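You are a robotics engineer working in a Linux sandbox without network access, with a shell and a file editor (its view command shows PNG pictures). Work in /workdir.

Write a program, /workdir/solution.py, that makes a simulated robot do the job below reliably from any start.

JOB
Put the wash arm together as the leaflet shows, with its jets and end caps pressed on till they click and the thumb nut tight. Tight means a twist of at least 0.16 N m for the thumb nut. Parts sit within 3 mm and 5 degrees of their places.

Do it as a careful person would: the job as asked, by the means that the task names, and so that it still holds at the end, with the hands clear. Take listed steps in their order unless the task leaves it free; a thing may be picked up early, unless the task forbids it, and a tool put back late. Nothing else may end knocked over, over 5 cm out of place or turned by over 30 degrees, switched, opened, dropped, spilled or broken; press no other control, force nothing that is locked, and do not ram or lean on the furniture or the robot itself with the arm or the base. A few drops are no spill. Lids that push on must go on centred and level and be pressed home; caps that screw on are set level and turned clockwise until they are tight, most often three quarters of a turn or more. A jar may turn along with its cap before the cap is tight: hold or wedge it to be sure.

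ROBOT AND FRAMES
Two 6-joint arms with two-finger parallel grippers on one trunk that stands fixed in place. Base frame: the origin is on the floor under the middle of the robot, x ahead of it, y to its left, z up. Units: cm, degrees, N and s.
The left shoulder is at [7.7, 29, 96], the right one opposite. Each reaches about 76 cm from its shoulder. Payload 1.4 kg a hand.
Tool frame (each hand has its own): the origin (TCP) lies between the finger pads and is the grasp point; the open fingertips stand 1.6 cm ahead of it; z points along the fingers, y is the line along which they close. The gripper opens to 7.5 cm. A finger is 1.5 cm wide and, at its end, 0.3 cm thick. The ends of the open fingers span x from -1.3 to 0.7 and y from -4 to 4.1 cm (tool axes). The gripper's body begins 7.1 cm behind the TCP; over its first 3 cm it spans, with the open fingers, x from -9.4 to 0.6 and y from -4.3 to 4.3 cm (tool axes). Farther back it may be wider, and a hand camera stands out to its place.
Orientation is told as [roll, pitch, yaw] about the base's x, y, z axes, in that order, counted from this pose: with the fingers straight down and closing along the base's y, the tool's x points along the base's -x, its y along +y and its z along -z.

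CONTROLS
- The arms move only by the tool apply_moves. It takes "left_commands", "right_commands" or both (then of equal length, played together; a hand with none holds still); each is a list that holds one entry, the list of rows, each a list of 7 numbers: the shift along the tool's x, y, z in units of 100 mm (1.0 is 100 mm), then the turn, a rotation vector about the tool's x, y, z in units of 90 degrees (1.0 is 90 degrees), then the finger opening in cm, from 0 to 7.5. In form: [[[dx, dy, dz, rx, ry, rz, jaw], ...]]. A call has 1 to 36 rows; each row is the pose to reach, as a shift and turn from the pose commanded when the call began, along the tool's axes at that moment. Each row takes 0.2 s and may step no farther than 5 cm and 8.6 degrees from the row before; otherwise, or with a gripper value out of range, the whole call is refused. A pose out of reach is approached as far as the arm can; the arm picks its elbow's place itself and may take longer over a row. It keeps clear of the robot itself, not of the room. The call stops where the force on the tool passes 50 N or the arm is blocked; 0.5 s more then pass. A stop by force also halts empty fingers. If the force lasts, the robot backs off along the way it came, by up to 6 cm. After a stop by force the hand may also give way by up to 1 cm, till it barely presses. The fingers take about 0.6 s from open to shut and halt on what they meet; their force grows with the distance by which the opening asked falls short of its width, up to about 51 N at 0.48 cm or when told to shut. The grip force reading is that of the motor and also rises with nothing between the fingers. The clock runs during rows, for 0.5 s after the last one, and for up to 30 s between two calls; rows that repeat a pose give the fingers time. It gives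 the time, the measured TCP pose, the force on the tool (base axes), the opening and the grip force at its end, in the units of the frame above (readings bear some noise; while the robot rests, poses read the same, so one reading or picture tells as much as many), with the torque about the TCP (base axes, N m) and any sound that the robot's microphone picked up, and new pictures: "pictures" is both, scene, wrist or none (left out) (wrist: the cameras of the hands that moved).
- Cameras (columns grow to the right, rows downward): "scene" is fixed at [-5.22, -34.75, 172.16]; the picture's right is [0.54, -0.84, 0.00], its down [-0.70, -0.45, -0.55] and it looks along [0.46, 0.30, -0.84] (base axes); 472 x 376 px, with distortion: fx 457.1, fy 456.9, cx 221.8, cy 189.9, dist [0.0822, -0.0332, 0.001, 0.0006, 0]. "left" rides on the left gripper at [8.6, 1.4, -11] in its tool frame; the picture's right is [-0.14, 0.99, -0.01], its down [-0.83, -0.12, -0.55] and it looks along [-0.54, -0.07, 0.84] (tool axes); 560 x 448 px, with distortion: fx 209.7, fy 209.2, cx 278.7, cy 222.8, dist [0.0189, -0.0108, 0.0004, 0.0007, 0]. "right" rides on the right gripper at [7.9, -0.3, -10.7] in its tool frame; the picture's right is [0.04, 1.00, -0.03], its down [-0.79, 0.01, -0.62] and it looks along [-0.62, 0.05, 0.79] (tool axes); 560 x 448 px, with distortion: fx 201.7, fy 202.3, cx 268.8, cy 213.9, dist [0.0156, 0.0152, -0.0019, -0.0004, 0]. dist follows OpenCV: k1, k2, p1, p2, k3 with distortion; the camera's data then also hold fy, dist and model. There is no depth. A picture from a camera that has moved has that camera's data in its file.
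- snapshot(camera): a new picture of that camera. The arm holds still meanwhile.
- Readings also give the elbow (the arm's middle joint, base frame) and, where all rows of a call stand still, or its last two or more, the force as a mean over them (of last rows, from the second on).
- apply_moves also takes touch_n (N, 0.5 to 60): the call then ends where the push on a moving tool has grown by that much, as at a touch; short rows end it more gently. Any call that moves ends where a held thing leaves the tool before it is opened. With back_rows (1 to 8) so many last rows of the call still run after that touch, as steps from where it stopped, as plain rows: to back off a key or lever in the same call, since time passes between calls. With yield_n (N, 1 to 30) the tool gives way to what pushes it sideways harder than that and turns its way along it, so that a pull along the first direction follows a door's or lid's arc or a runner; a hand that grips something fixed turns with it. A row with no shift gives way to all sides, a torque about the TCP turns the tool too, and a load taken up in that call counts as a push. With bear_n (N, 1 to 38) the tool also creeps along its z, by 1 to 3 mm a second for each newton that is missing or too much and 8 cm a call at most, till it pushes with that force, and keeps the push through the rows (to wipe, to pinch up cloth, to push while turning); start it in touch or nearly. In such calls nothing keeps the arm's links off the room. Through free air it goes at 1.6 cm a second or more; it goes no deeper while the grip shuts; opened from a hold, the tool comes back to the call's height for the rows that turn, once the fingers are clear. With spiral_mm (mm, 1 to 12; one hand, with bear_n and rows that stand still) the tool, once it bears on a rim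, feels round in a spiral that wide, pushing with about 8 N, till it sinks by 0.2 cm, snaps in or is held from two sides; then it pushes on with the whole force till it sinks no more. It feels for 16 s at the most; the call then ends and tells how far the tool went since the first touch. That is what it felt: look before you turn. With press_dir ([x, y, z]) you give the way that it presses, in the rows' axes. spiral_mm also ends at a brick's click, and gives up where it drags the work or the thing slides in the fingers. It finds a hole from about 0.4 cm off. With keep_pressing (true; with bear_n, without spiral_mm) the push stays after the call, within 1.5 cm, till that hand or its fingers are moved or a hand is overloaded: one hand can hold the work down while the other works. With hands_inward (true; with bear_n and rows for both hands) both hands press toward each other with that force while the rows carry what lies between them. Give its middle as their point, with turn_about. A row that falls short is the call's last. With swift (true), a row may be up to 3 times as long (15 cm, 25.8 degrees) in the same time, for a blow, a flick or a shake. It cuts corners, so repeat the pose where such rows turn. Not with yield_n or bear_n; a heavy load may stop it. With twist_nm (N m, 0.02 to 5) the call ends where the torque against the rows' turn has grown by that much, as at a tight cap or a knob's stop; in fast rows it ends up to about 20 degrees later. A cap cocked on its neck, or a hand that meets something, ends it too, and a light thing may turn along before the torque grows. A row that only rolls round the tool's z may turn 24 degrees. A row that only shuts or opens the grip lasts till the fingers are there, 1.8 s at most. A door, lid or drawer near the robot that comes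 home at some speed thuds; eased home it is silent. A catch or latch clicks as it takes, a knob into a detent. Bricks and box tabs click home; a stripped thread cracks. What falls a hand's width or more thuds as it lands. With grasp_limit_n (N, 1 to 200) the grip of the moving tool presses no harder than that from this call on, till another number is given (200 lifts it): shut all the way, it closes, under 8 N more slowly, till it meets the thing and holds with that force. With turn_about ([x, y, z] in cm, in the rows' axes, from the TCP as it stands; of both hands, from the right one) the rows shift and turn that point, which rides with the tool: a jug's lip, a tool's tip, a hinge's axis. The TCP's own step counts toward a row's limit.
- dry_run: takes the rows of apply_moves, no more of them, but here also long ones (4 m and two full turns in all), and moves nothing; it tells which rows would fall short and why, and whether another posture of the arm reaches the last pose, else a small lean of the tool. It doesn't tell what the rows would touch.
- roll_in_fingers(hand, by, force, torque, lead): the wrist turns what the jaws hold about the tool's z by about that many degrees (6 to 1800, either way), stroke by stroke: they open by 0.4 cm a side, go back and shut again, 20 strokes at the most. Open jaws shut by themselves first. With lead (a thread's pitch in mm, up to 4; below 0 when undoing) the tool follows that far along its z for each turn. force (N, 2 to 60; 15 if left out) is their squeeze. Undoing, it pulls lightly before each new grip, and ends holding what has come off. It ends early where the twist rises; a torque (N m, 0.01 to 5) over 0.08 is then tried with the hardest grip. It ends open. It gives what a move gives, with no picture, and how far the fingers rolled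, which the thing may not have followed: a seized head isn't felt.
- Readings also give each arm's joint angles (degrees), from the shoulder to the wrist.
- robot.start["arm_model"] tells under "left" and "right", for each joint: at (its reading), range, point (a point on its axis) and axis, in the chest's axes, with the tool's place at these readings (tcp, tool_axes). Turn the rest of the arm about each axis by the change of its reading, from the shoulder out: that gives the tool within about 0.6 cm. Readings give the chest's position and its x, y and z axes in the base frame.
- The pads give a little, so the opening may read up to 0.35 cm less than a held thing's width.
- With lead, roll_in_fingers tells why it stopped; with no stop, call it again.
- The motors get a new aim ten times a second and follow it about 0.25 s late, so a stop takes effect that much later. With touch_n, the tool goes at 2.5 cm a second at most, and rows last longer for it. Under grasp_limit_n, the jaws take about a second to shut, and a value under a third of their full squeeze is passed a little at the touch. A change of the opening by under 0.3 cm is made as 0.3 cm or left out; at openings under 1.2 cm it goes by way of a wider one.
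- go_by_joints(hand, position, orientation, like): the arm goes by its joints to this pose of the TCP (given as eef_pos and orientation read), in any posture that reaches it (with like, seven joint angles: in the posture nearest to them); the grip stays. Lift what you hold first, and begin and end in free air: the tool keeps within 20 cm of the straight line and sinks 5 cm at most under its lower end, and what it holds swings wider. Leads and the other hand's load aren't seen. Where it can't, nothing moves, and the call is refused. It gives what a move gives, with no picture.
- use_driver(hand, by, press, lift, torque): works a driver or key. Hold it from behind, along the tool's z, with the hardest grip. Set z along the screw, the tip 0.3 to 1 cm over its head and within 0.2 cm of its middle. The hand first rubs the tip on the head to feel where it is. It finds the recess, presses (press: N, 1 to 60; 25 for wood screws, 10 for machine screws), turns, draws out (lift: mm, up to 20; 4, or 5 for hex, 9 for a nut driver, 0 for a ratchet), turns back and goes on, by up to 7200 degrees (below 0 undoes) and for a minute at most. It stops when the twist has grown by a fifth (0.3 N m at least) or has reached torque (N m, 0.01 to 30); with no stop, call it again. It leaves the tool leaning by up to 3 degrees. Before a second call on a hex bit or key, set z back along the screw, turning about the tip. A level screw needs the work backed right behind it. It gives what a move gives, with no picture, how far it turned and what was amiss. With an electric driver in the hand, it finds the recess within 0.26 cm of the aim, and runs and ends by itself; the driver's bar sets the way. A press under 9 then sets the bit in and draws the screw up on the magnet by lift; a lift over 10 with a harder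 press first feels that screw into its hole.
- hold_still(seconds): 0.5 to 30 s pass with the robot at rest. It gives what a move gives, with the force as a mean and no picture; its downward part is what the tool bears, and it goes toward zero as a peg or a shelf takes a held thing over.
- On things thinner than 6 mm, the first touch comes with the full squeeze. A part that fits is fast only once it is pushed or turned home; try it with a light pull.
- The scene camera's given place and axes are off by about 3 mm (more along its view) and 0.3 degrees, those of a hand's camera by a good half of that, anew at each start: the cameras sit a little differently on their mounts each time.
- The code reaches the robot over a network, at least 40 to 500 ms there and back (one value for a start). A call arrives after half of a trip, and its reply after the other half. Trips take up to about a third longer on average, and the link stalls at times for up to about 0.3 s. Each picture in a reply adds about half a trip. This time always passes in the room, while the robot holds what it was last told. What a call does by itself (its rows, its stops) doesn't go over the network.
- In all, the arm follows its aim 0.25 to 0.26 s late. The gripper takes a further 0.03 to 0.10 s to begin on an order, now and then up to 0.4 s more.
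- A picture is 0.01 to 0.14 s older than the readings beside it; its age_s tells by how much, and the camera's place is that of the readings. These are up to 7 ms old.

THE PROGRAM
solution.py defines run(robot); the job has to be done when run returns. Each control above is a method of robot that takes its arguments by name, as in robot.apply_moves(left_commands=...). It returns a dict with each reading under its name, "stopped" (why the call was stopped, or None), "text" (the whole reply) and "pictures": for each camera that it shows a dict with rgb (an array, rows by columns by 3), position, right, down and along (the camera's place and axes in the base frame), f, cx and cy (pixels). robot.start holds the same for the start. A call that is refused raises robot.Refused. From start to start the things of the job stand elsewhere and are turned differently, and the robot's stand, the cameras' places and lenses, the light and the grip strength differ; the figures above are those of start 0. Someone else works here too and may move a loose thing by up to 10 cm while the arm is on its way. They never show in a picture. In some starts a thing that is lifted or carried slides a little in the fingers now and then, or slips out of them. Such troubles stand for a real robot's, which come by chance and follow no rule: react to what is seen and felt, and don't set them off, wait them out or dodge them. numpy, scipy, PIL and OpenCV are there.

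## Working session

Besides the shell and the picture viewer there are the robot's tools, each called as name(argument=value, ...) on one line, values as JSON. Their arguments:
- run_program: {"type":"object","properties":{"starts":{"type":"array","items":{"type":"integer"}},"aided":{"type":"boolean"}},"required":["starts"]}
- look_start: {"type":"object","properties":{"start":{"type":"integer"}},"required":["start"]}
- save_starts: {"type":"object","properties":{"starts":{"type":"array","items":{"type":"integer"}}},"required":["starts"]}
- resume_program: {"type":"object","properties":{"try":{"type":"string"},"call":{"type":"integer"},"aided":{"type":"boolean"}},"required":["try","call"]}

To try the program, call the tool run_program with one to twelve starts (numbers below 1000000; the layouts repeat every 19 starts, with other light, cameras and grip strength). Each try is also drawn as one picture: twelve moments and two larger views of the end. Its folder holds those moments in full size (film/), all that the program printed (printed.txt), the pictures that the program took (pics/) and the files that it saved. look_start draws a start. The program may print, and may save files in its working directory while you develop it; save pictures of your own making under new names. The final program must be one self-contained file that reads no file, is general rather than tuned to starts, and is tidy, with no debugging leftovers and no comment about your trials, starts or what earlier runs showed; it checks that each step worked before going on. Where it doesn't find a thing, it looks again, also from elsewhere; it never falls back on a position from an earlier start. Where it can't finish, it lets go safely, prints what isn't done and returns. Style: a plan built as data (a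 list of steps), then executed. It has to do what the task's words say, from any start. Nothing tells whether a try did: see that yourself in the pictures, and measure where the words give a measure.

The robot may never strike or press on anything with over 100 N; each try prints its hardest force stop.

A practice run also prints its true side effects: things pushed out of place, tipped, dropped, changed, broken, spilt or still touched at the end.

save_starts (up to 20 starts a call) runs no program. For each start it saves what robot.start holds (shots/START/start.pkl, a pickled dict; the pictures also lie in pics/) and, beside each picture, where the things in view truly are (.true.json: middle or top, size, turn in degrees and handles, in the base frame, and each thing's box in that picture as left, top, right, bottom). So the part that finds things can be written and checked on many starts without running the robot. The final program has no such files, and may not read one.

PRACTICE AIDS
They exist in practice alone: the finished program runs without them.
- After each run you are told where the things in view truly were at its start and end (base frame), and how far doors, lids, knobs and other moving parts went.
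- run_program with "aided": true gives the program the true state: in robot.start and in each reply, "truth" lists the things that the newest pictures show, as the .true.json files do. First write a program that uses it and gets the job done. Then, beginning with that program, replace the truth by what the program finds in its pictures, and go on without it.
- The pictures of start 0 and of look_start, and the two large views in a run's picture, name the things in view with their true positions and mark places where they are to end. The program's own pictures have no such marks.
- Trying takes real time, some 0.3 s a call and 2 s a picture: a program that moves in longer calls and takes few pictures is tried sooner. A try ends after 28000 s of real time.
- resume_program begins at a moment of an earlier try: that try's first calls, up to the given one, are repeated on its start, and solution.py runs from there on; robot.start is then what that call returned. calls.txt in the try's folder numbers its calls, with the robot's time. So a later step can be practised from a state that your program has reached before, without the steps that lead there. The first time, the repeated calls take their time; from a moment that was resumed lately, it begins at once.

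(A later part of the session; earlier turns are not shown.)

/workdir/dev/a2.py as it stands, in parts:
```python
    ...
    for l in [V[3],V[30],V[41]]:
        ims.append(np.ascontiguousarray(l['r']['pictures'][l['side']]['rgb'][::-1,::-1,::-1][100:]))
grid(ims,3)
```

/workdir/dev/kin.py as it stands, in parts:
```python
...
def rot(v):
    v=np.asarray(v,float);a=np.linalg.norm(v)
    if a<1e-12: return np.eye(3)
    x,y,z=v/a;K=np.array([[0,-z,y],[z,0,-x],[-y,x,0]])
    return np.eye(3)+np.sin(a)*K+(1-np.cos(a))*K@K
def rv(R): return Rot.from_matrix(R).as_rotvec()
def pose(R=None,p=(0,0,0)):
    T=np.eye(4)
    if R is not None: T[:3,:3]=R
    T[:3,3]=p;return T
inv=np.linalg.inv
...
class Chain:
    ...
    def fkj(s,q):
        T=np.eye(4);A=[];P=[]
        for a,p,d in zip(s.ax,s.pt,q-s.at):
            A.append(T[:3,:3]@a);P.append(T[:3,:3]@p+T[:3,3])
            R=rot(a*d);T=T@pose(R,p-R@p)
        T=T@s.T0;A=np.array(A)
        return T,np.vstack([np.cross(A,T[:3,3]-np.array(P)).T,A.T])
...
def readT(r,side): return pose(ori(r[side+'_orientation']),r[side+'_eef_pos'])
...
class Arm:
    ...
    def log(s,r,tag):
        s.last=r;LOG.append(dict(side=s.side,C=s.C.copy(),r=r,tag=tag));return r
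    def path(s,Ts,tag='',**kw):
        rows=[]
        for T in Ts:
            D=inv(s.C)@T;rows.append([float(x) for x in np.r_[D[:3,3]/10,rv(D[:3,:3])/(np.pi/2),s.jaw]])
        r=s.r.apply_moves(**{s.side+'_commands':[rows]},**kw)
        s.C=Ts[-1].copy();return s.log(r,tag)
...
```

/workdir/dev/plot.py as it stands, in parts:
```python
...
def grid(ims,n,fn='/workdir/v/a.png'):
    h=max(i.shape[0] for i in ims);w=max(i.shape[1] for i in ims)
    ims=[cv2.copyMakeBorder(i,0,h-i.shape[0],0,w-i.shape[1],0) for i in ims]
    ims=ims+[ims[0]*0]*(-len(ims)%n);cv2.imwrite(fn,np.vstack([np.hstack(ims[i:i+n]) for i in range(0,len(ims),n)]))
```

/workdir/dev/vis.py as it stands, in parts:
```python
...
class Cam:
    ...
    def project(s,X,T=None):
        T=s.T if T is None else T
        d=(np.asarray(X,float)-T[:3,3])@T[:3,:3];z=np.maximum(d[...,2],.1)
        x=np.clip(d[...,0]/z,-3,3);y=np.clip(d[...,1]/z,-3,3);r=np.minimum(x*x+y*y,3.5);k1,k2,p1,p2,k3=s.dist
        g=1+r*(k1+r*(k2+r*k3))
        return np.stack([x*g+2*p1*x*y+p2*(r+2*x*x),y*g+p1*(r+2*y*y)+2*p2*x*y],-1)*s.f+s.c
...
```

View /workdir/v/a.png

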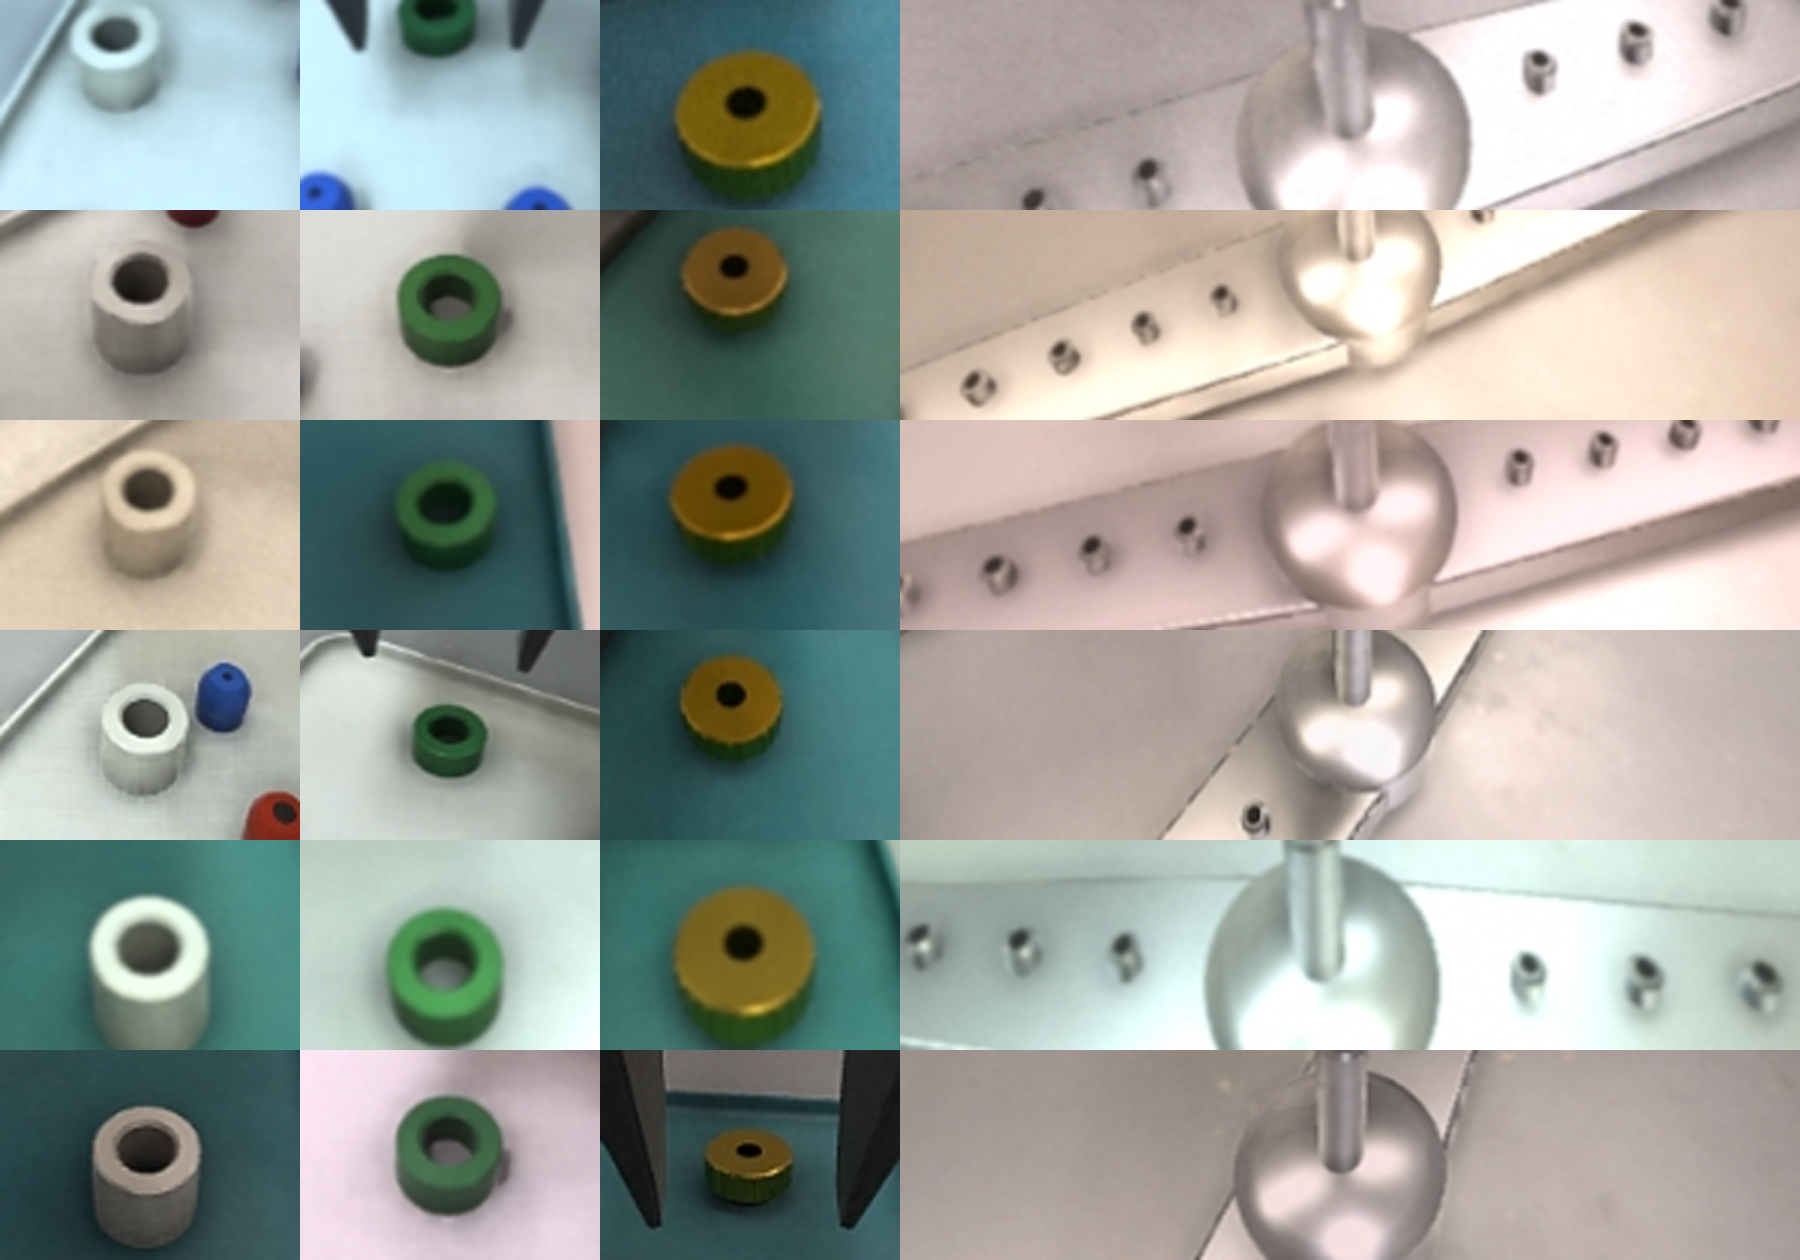

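View /workdir/v/b.png

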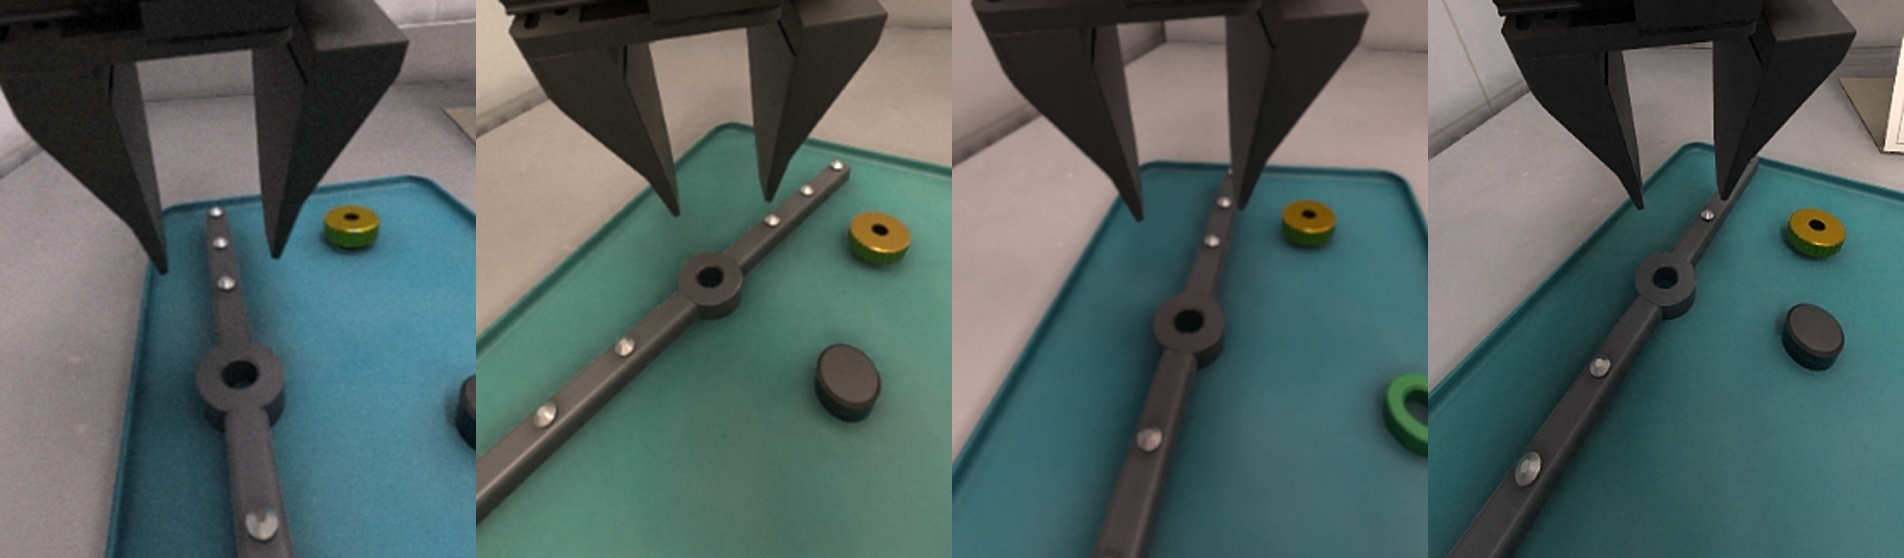

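```bash
cd /workdir && cat dev/a9.py | head -30; cat > dev/b1.py <<'E'
from vis import *
from scipy.optimize import least_squares
for k in(14,7,11):
    st,V=pickle.load(open(f'../runs/005_start{k}/anch.pkl','rb'))
    if k==14: print(type(V),type(V[0]),V[0].keys() if isinstance(V[0],dict) else V[0].__dict__.keys())
E
cd dev && python3 b1.py
```

```text
import sys,glob;sys.path.insert(0,'/workdir/dev')
from vis import *
from plot import *
def board(cam,o,ex,ez,xr,zr,res,step=.5,gain=1):
    xs=np.arange(*xr,res);zs=np.arange(zr[1],zr[0],-res);G=o+xs[None,:,None]*ex+zs[:,None,None]*ez
    im=cv2.remap(cam.rgb,cam.project(G).astype(np.float32),None,cv2.INTER_CUBIC)[...,::-1];im=np.ascontiguousarray((255*(im/255)**gain).astype(np.uint8))
    for x in np.arange(np.ceil(xr[0]),xr[1],step):
        for z in np.arange(np.ceil(zr[0]),zr[1],step):
            p=(int((x-xr[0])/res),int((zr[1]-z)/res));cv2.circle(im,p,1,(0,0,255) if x==0 or z==0 else(0,255,0),-1)
            if x==np.ceil(xr[0]) and z%1==0: cv2.putText(im,f'{z:.0f}',p,0,.4,(0,0,255))
    return im
ims=[]
st,V=pickle.load(open(f'runs/005_start14/anch.pkl','rb'))
W=[t for t in st['truth'] if t['name']=='wash arm'][0];s=W['size'][0]/35;o=np.r_[W['centre'][:2],73.35]+[.02,-.05,0]
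C=[l['cam'] for l in V if l['side']=='left' and l['tag']=='view' and (np.abs(l['cam'].project(o+[0,0,5])-[280,170])<[200,110]).all()]
C.sort(key=lambda c:np.linalg.norm(c.T[:3,3]-o))
for c in C[:3]:
    d=o-c.T[:3,3];ex=np.cross(d,[0,0,1]);ex/=np.linalg.norm(ex)
    ims.append(board(c,o,ex*s,np.array([0,0,s]),(-2,2.1),(1,9.6),.0143))
for f,side in(('14','left'),('7','right')):
    st,V=pickle.load(open(f'runs/005_start{f}/anch.pkl','rb'))
    l=[l for l in V if l['side']==side and l['r'][side+'_width']>7][0];c=l['cam'];c.T=l['M']
    sg=-np.sign(c.T[1,3])
    ims.append(board(c,np.array([0,3.75*sg,0]),np.array([1.,0,0]),np.array([0,0,-1.]),(-4,2),(-3,5.6),.0143,gain=.5))
cv2.imwrite('v/a.png',np.hstack([i[:600] for i in ims]))
<class 'list'> <class 'dict'> dict_keys(['cam', 'q', 'M', 'side', 'tag', 'n', 'C', 'r'])
```

```bash
cd /workdir/dev && cat > b1.py <<'E'
from vis import *
from scipy.optimize import least_squares
def model(ch,p,q,qm):
    J=ch.fkj(q)[1];T=np.eye(4)
    d=q+p['dq']+p.get('gain',0)*(q-qm)+p.get('sag',0)*J[2]/40-ch.at
    L=p.get('link',np.zeros(18)).reshape(6,3);W=p.get('tw',np.zeros(18)).reshape(6,3)
    for a,pt,x,l,w in zip(ch.ax,ch.pt,d,L,W):
        R=rot(a*x)@rot(w);T=T@pose(R,pt-R@pt)@pose(None,l)
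    R=rot(p['tilt']);return pose(R,p['base']+ch.pt[0]-R@ch.pt[0])@T@ch.T0@pose(rot(p['mr']),p['mt'])
PR=dict(dq=[.08]*6,base=[1.5]*3,tilt=[.02,.02,1e-4],mr=[.003]*3,mt=[.2]*3);EX=dict(gain=[.03]*6,sag=[.03]*6,link=[.3]*18,tw=[.01]*18)
for k in(14,7,11):
  st,V=pickle.load(open(f'../runs/005_start{k}/anch.pkl','rb'))
  for side in('left','right'):
    ch=Chain(st,side);v=[l for l in V if l['side']==side];qm=np.mean([l['q'] for l in v],0);out=[]
    for ex in([],['gain'],['sag'],['link'],['tw']):
        pr={**PR,**{e:EX[e] for e in ex}};sd=np.concatenate(list(pr.values()));ix=np.cumsum([len(a) for a in pr.values()])[:-1]
        def res(x):
            p=dict(zip(pr,np.split(x*sd,ix)));E=[]
            for l in v:
                T=model(ch,p,l['q'],qm);U=l['cam'].T@inv(l['M']);E.append(np.r_[(U[:3,3]-T[:3,3])/.1,rv(U[:3,:3]@T[:3,:3].T)/.003])
            return np.r_[np.ravel(E),x]
        s=least_squares(res,0*sd,loss='soft_l1',max_nfev=8);E=s.fun[:-len(sd)].reshape(-1,6)
        print(k,side,ex,'cost %.0f'%s.cost,'mm',(1.48*np.median(abs(E[:,:3]),0)).round(1),'deg',(1.48*np.median(abs(E[:,3:]),0)*.17).round(2),'dq',np.degrees(s.x*sd)[:6].round(1),(s.x*sd)[6:9].round(1),(s.x*sd)[-6:].round(3) if ex in(['gain'],['sag']) else '')
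E
time python3 b1.py
```

```text
14 left [] cost 61 mm [0.4 1.6 0.8] deg [0.08 0.07 0.17] dq [0.3 1.2 0.2 1.1 1.2 1.6] [0.7 0.1 0.1] 
14 left ['gain'] cost 50 mm [0.6 1.4 0.7] deg [0.06 0.06 0.15] dq [0.3 0.9 0.4 1.  1.3 1.6] [0.7 0.  0.1] [-0.006 -0.002 -0.005 -0.003  0.004 -0.004]
14 left ['sag'] cost 81 mm [0.5 1.8 0.8] deg [0.22 0.08 0.17] dq [ 0.2  0.5 -0.2  1.2  1.3  1.4] [ 0.5 -0.   0.2] [-0.    -0.004 -0.001 -0.     0.     0.   ]
14 left ['link'] cost 56 mm [0.3 1.5 0.7] deg [0.1  0.06 0.17] dq [0.3 1.1 0.2 1.1 1.2 1.6] [0.8 0.  0.1] 
14 left ['tw'] cost 55 mm [0.4 1.6 0.8] deg [0.03 0.07 0.18] dq [0.3 1.1 0.1 1.2 1.2 1.6] [0.7 0.1 0.2] 
14 right [] cost 56 mm [0.5 1.2 0.5] deg [0.14 0.09 0.17] dq [ 0.4  0.3 -0.3  0.2  2.   0.9] [ 0.2  0.2 -0. ] 
14 right ['gain'] cost 54 mm [0.6 0.8 0.5] deg [0.13 0.09 0.17] dq [ 0.4  0.3 -0.3  0.2  2.   0.9] [ 0.2  0.2 -0. ] [-0.002  0.001 -0.    -0.    -0.002  0.001]
14 right ['sag'] cost 54 mm [0.5 1.1 0.5] deg [0.14 0.09 0.17] dq [ 0.4  0.2 -0.3  0.1  2.1  0.9] [ 0.2  0.2 -0. ] [ 0.    -0.001  0.    -0.    -0.     0.   ]
14 right ['link'] cost 48 mm [0.5 0.9 0.6] deg [0.1  0.08 0.17] dq [ 0.5  0.4 -0.2  0.1  2.1  1. ] [ 0.2  0.2 -0. ] 
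14 right ['tw'] cost 48 mm [0.5 0.9 0.6] deg [0.07 0.08 0.17] dq [ 0.5  0.5 -0.2 -0.   2.   1. ] [ 0.2  0.2 -0. ] 
7 left [] cost 271 mm [3.7 1.2 1.2] deg [0.1  0.38 0.19] dq [-0.3  1.1  0.9  4.  -0.5 -1.8] [0.9 0.  0.6] 
7 left ['gain'] cost 258 mm [4.2 1.5 1.3] deg [0.1  0.32 0.2 ] dq [-0.3  1.   0.9  4.1 -0.5 -1.8] [0.9 0.  0.6] [-0.001  0.001 -0.004  0.002  0.    -0.001]
7 left ['sag'] cost 273 mm [5.2 1.1 1.6] deg [0.08 0.16 0.19] dq [-0.3  0.8  0.9  4.1 -0.5 -1.8] [0.9 0.  0.6] [ 0.    -0.003 -0.002 -0.001  0.    -0.   ]
7 left ['link'] cost 303 mm [3.  1.3 2. ] deg [0.1 0.6 0.2] dq [-0.3  1.1  0.9  3.8 -0.4 -1.8] [0.8 0.  0.5] 
7 left ['tw'] cost 289 mm [3.4 1.3 1.2] deg [0.11 0.56 0.21] dq [-0.4  1.   0.8  3.8 -0.4 -1.8] [0.9 0.  0.5] 
7 right [] cost 170 mm [1.  2.  0.6] deg [0.21 0.14 0.16] dq [-0.5  1.1 -0.3  2.4 -0.3  0.2] [0.8 0.  0.3] 
7 right ['gain'] cost 155 mm [1.  1.8 0.5] deg [0.2  0.15 0.16] dq [-0.5  1.1 -0.2  2.4 -0.3  0.2] [0.8 0.  0.3] [-0.002  0.001 -0.004  0.001 -0.001  0.   ]
7 right ['sag'] cost 170 mm [1.  2.  0.8] deg [0.22 0.18 0.16] dq [-0.5  1.  -0.3  2.4 -0.3  0.2] [0.8 0.  0.3] [ 0.    -0.004 -0.001 -0.001 -0.     0.   ]
7 right ['link'] cost 175 mm [1.  2.  0.6] deg [0.19 0.13 0.16] dq [-0.5  1.1 -0.1  2.3 -0.3  0.2] [0.7 0.  0.3] 
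7 right ['tw'] cost 167 mm [1.  2.1 0.6] deg [0.18 0.13 0.16] dq [-0.5  1.1 -0.3  2.3 -0.3  0.2] [0.8 0.  0.3] 
11 left [] cost 91 mm [1.  1.4 1.2] deg [0.18 0.2  0.18] dq [ 0.  -0.6  0.7 -1.6 -0.5  1.8] [-0.5  0.2 -0.3] 
11 left ['gain'] cost 90 mm [1.1 1.6 1.1] deg [0.18 0.19 0.14] dq [-0.  -0.8  0.9 -1.7 -0.3  1.7] [-0.6  0.1 -0.3] [-0.002  0.003 -0.004 -0.001 -0.003  0.003]
11 left ['sag'] cost 87 mm [1.1 1.5 0.9] deg [0.18 0.19 0.18] dq [ 0.  -1.2  0.8 -1.6 -0.4  1.8] [-0.5  0.2 -0.3] [ 0.    -0.009 -0.001  0.006  0.    -0.   ]
11 left ['link'] cost 83 mm [0.7 1.1 0.9] deg [0.15 0.21 0.18] dq [ 0.1 -0.2  0.2 -1.5 -0.4  1.9] [-0.4  0.1 -0.2] 
11 left ['tw'] cost 88 mm [1.  1.5 1.1] deg [0.16 0.19 0.16] dq [-0.  -0.6  0.7 -1.5 -0.4  1.6] [-0.5  0.2 -0.4] 
11 right [] cost 358 mm [2.  1.9 3.7] deg [0.23 0.92 0.38] dq [ 0.6 -1.3  1.9 -5.1  0.1  0.1] [-1.4  0.2 -0.1] 
11 right ['gain'] cost 168 mm [1.7 1.9 1.6] deg [0.08 0.14 0.4 ] dq [ 0.6 -1.7  3.2 -6.3  0.5 -0. ] [-1.3  0.2 -0. ] [ 0.003  0.027 -0.001 -0.009 -0.003  0.002]
11 right ['sag'] cost 191 mm [1.6 1.9 2.3] deg [0.13 0.17 0.44] dq [ 0.7 -2.4  2.6 -6.5  0.6  0.1] [-1.4  0.   0.3] [-0.    -0.021 -0.005  0.001 -0.     0.   ]
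11 right ['link'] cost 214 mm [1.7 1.5 2.8] deg [0.24 0.27 0.4 ] dq [ 1.  -0.4  2.1 -6.5  0.4  0.4] [-1.2 -0.   0.5] 
11 right ['tw'] cost 203 mm [2.1 1.5 3. ] deg [0.16 0.29 0.2 ] dq [ 0.7 -0.1  2.6 -7.1  0.3  0.4] [-1.4 -0.2  1. ] 
real	1m22.013s
user	1m29.369s
sys	0m0.204s
```

```bash
cd /workdir/dev && sed -i "s/@pose(rot(p\['mr'\]),p\['mt'\])/@pose(rot(p['mr']+p.get('tr',0)),p['mt']+p.get('tt',0))/; s/EX=dict(/EX=dict(tr=[.05]*3,tt=[1.5]*3,/; s/for ex in(\[\],.*/for ex in([],['tr','tt'],['tr','tt','sag']):/; s/loss='soft_l1',max_nfev=8/method='lm',max_nfev=200/; s/(s.x\*sd)\[-6:\].round(3) if ex in.*/(s.x*sd)[18:].round(3))/" b1.py && time python3 b1.py
```

```text
14 left [] cost 68 mm [0.3 1.5 0.7] deg [0.05 0.07 0.18] dq [0.4 1.3 0.3 1.2 1.1 1.7] [0.8 0.1 0.1] []
14 left ['tr', 'tt'] cost 66 mm [0.4 1.5 0.7] deg [0.05 0.07 0.18] dq [0.5 1.3 0.3 1.2 1.1 1.2] [0.8 0.1 0.1] [-0.003 -0.004 -0.009  0.075  0.072 -0.001]
14 left ['tr', 'tt', 'sag'] cost 61 mm [0.3 1.4 0.6] deg [0.05 0.05 0.18] dq [ 0.4 -0.1  0.7  1.5  1.1  1.2] [ 0.9  0.  -0.1] [-0.002 -0.004 -0.009  0.074  0.085  0.071  0.    -0.013  0.007 -0.008 -0.023  0.001]
14 right [] cost 54 mm [0.4 1.1 0.5] deg [0.06 0.08 0.17] dq [ 0.7  0.7 -0.  -0.2  2.2  1.2] [ 0.2  0.1 -0.1] []
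14 right ['tr', 'tt'] cost 53 mm [0.4 1.1 0.5] deg [0.06 0.08 0.17] dq [ 0.7  0.7  0.  -0.2  2.2  0.8] [ 0.2  0.1 -0.2] [ 0.     0.002  0.007 -0.115 -0.161 -0.198]
14 right ['tr', 'tt', 'sag'] cost 49 mm [0.4 1.1 0.5] deg [0.05 0.08 0.17] dq [ 0.7 -0.6  0.5  0.   2.3  0.8] [ 0.2  0.1 -0.5] [-0.     0.003  0.007 -0.136 -0.172 -0.19   0.    -0.013  0.01   0.    -0.001  0.001]
7 left [] cost 366 mm [1.5 1.5 0.9] deg [0.08 0.13 0.19] dq [-0.3  4.7 -6.8  9.3 -0.6 -1.8] [ 0.4  0.2 -0.6] []
7 left ['tr', 'tt'] cost 365 mm [1.5 1.4 0.9] deg [0.07 0.13 0.19] dq [-0.3  4.7 -6.8  9.2 -0.6 -1.3] [ 0.4  0.2 -0.5] [-0.     0.002  0.008  0.08   0.236  0.186]
7 left ['tr', 'tt', 'sag'] cost 346 mm [1.4 1.3 1. ] deg [0.05 0.08 0.2 ] dq [-0.2  0.8 -4.2 10.  -0.5 -1.3] [ 0.6  0.1 -1.6] [-0.001  0.002  0.008 -0.074  0.259 -0.161  0.    -0.039  0.056 -0.015 -0.035 -0.001]
7 right [] cost 96 mm [0.5 1.4 0.5] deg [0.06 0.07 0.17] dq [-0.1  2.  -0.7  3.1 -1.   0.6] [ 1.1 -0.2 -0.4] []
7 right ['tr', 'tt'] cost 94 mm [0.5 1.4 0.5] deg [0.05 0.06 0.17] dq [-0.2  2.  -0.8  3.1 -1.1  0.5] [ 1.1 -0.2 -0.5] [ 0.002  0.004  0.003  0.156  0.021 -0.306]
7 right ['tr', 'tt', 'sag'] cost 83 mm [0.5 1.4 0.3] deg [0.04 0.06 0.17] dq [-0.1  0.3  0.3  3.4 -0.9  0.5] [ 1.2 -0.2 -0.8] [ 0.001  0.005  0.003  0.146  0.039 -0.237  0.    -0.018  0.028 -0.035  0.006  0.   ]
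11 left [] cost 111 mm [0.9 1.3 1.1] deg [0.15 0.21 0.2 ] dq [ 0.1  0.   0.  -1.6 -0.3  1.8] [-0.6  0.1 -0.1] []
11 left ['tr', 'tt'] cost 109 mm [0.9 1.2 1.1] deg [0.13 0.2  0.2 ] dq [ 0.   0.  -0.1 -1.6 -0.3  1.3] [-0.7  0.1 -0.1] [ 0.004  0.002 -0.009  0.304  0.009 -0.084]
11 left ['tr', 'tt', 'sag'] cost 99 mm [0.8 1.4 0.8] deg [0.09 0.16 0.19] dq [ 0.1 -1.1  0.2 -1.6 -0.1  1.3] [-0.6  0.1 -0.4] [ 0.003  0.003 -0.009  0.238  0.026 -0.259  0.    -0.013 -0.002  0.03  -0.007 -0.001]
11 right [] cost 342 mm [1.9 1.5 2.5] deg [0.23 0.29 0.4 ] dq [ 1.2  0.8  3.  -8.2  0.8  0.5] [-1.2 -0.5  1.8] []
11 right ['tr', 'tt'] cost 340 mm [1.9 1.5 2.5] deg [0.23 0.28 0.4 ] dq [ 1.2  0.8  2.9 -8.2  0.8  0.4] [-1.2 -0.5  1.9] [-0.001 -0.001  0.002  0.332  0.14   0.269]
11 right ['tr', 'tt', 'sag'] cost 250 mm [1.7 1.2 1.4] deg [0.08 0.11 0.41] dq [ 1.2 -4.   4.8 -7.1  1.   0.3] [-1.1 -0.3  1. ] [-0.001  0.002  0.002  0.256  0.088  0.526  0.    -0.046  0.039 -0.02  -0.012 -0.001]
real	0m39.962s
user	0m39.933s
sys	0m0.200s
```

```bash
cd /workdir
cat > dev/b2.py <<'E'
import sys,glob;sys.path.insert(0,'/workdir/dev')
from vis import *
from plot import *
def board(cam,o,ex,ez,xr,zr,res,step=1,gain=.5):
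    xs=np.arange(*xr,res);zs=np.arange(zr[1],zr[0],-res);G=o+xs[None,:,None]*ex+zs[:,None,None]*ez
    im=cv2.remap(cam.rgb,cam.project(G).astype(np.float32),None,cv2.INTER_CUBIC)[...,::-1];im=np.ascontiguousarray((255*(im/255)**gain).astype(np.uint8))
    for x in np.arange(np.ceil(xr[0]),xr[1],step):
        for z in np.arange(np.ceil(zr[0]),zr[1],step):
            p=(int((x-xr[0])/res),int((zr[1]-z)/res));cv2.circle(im,p,1,(0,0,255) if x==0 or z==0 else(0,255,0),-1)
            if x==np.ceil(xr[0]) and z%1==0: cv2.putText(im,f'{z:.0f}',p,0,.4,(0,0,255))
    return im
ims=[]
for k,tag in((1012,'rinse arm'),(1005,'rinse arm'),(1013,'survey')):
    st,L=pickle.load(open(f'runs/010_start{k}/log.pkl','rb'))
    l=[l for l in L if l['tag']==tag][0];c=Cam(l['r']['pictures']['left']);c.T=inv(readT(l['r'],'left'))@c.T;print(c.T[:3,3],l['r']['left_width'])
    ims.append(board(c,np.array([.7,0,0]),np.array([0,1.,0]),np.array([0,0,-1.]),(-7,7.1),(-3,9.6),.025))
grid(ims,3)
E
python3 dev/b2.py
```

```text
[  7.768   1.001 -11.053] 3.51
[  7.637   0.389 -10.796] 3.5
[  8.459   1.277 -10.821] 0.0
```

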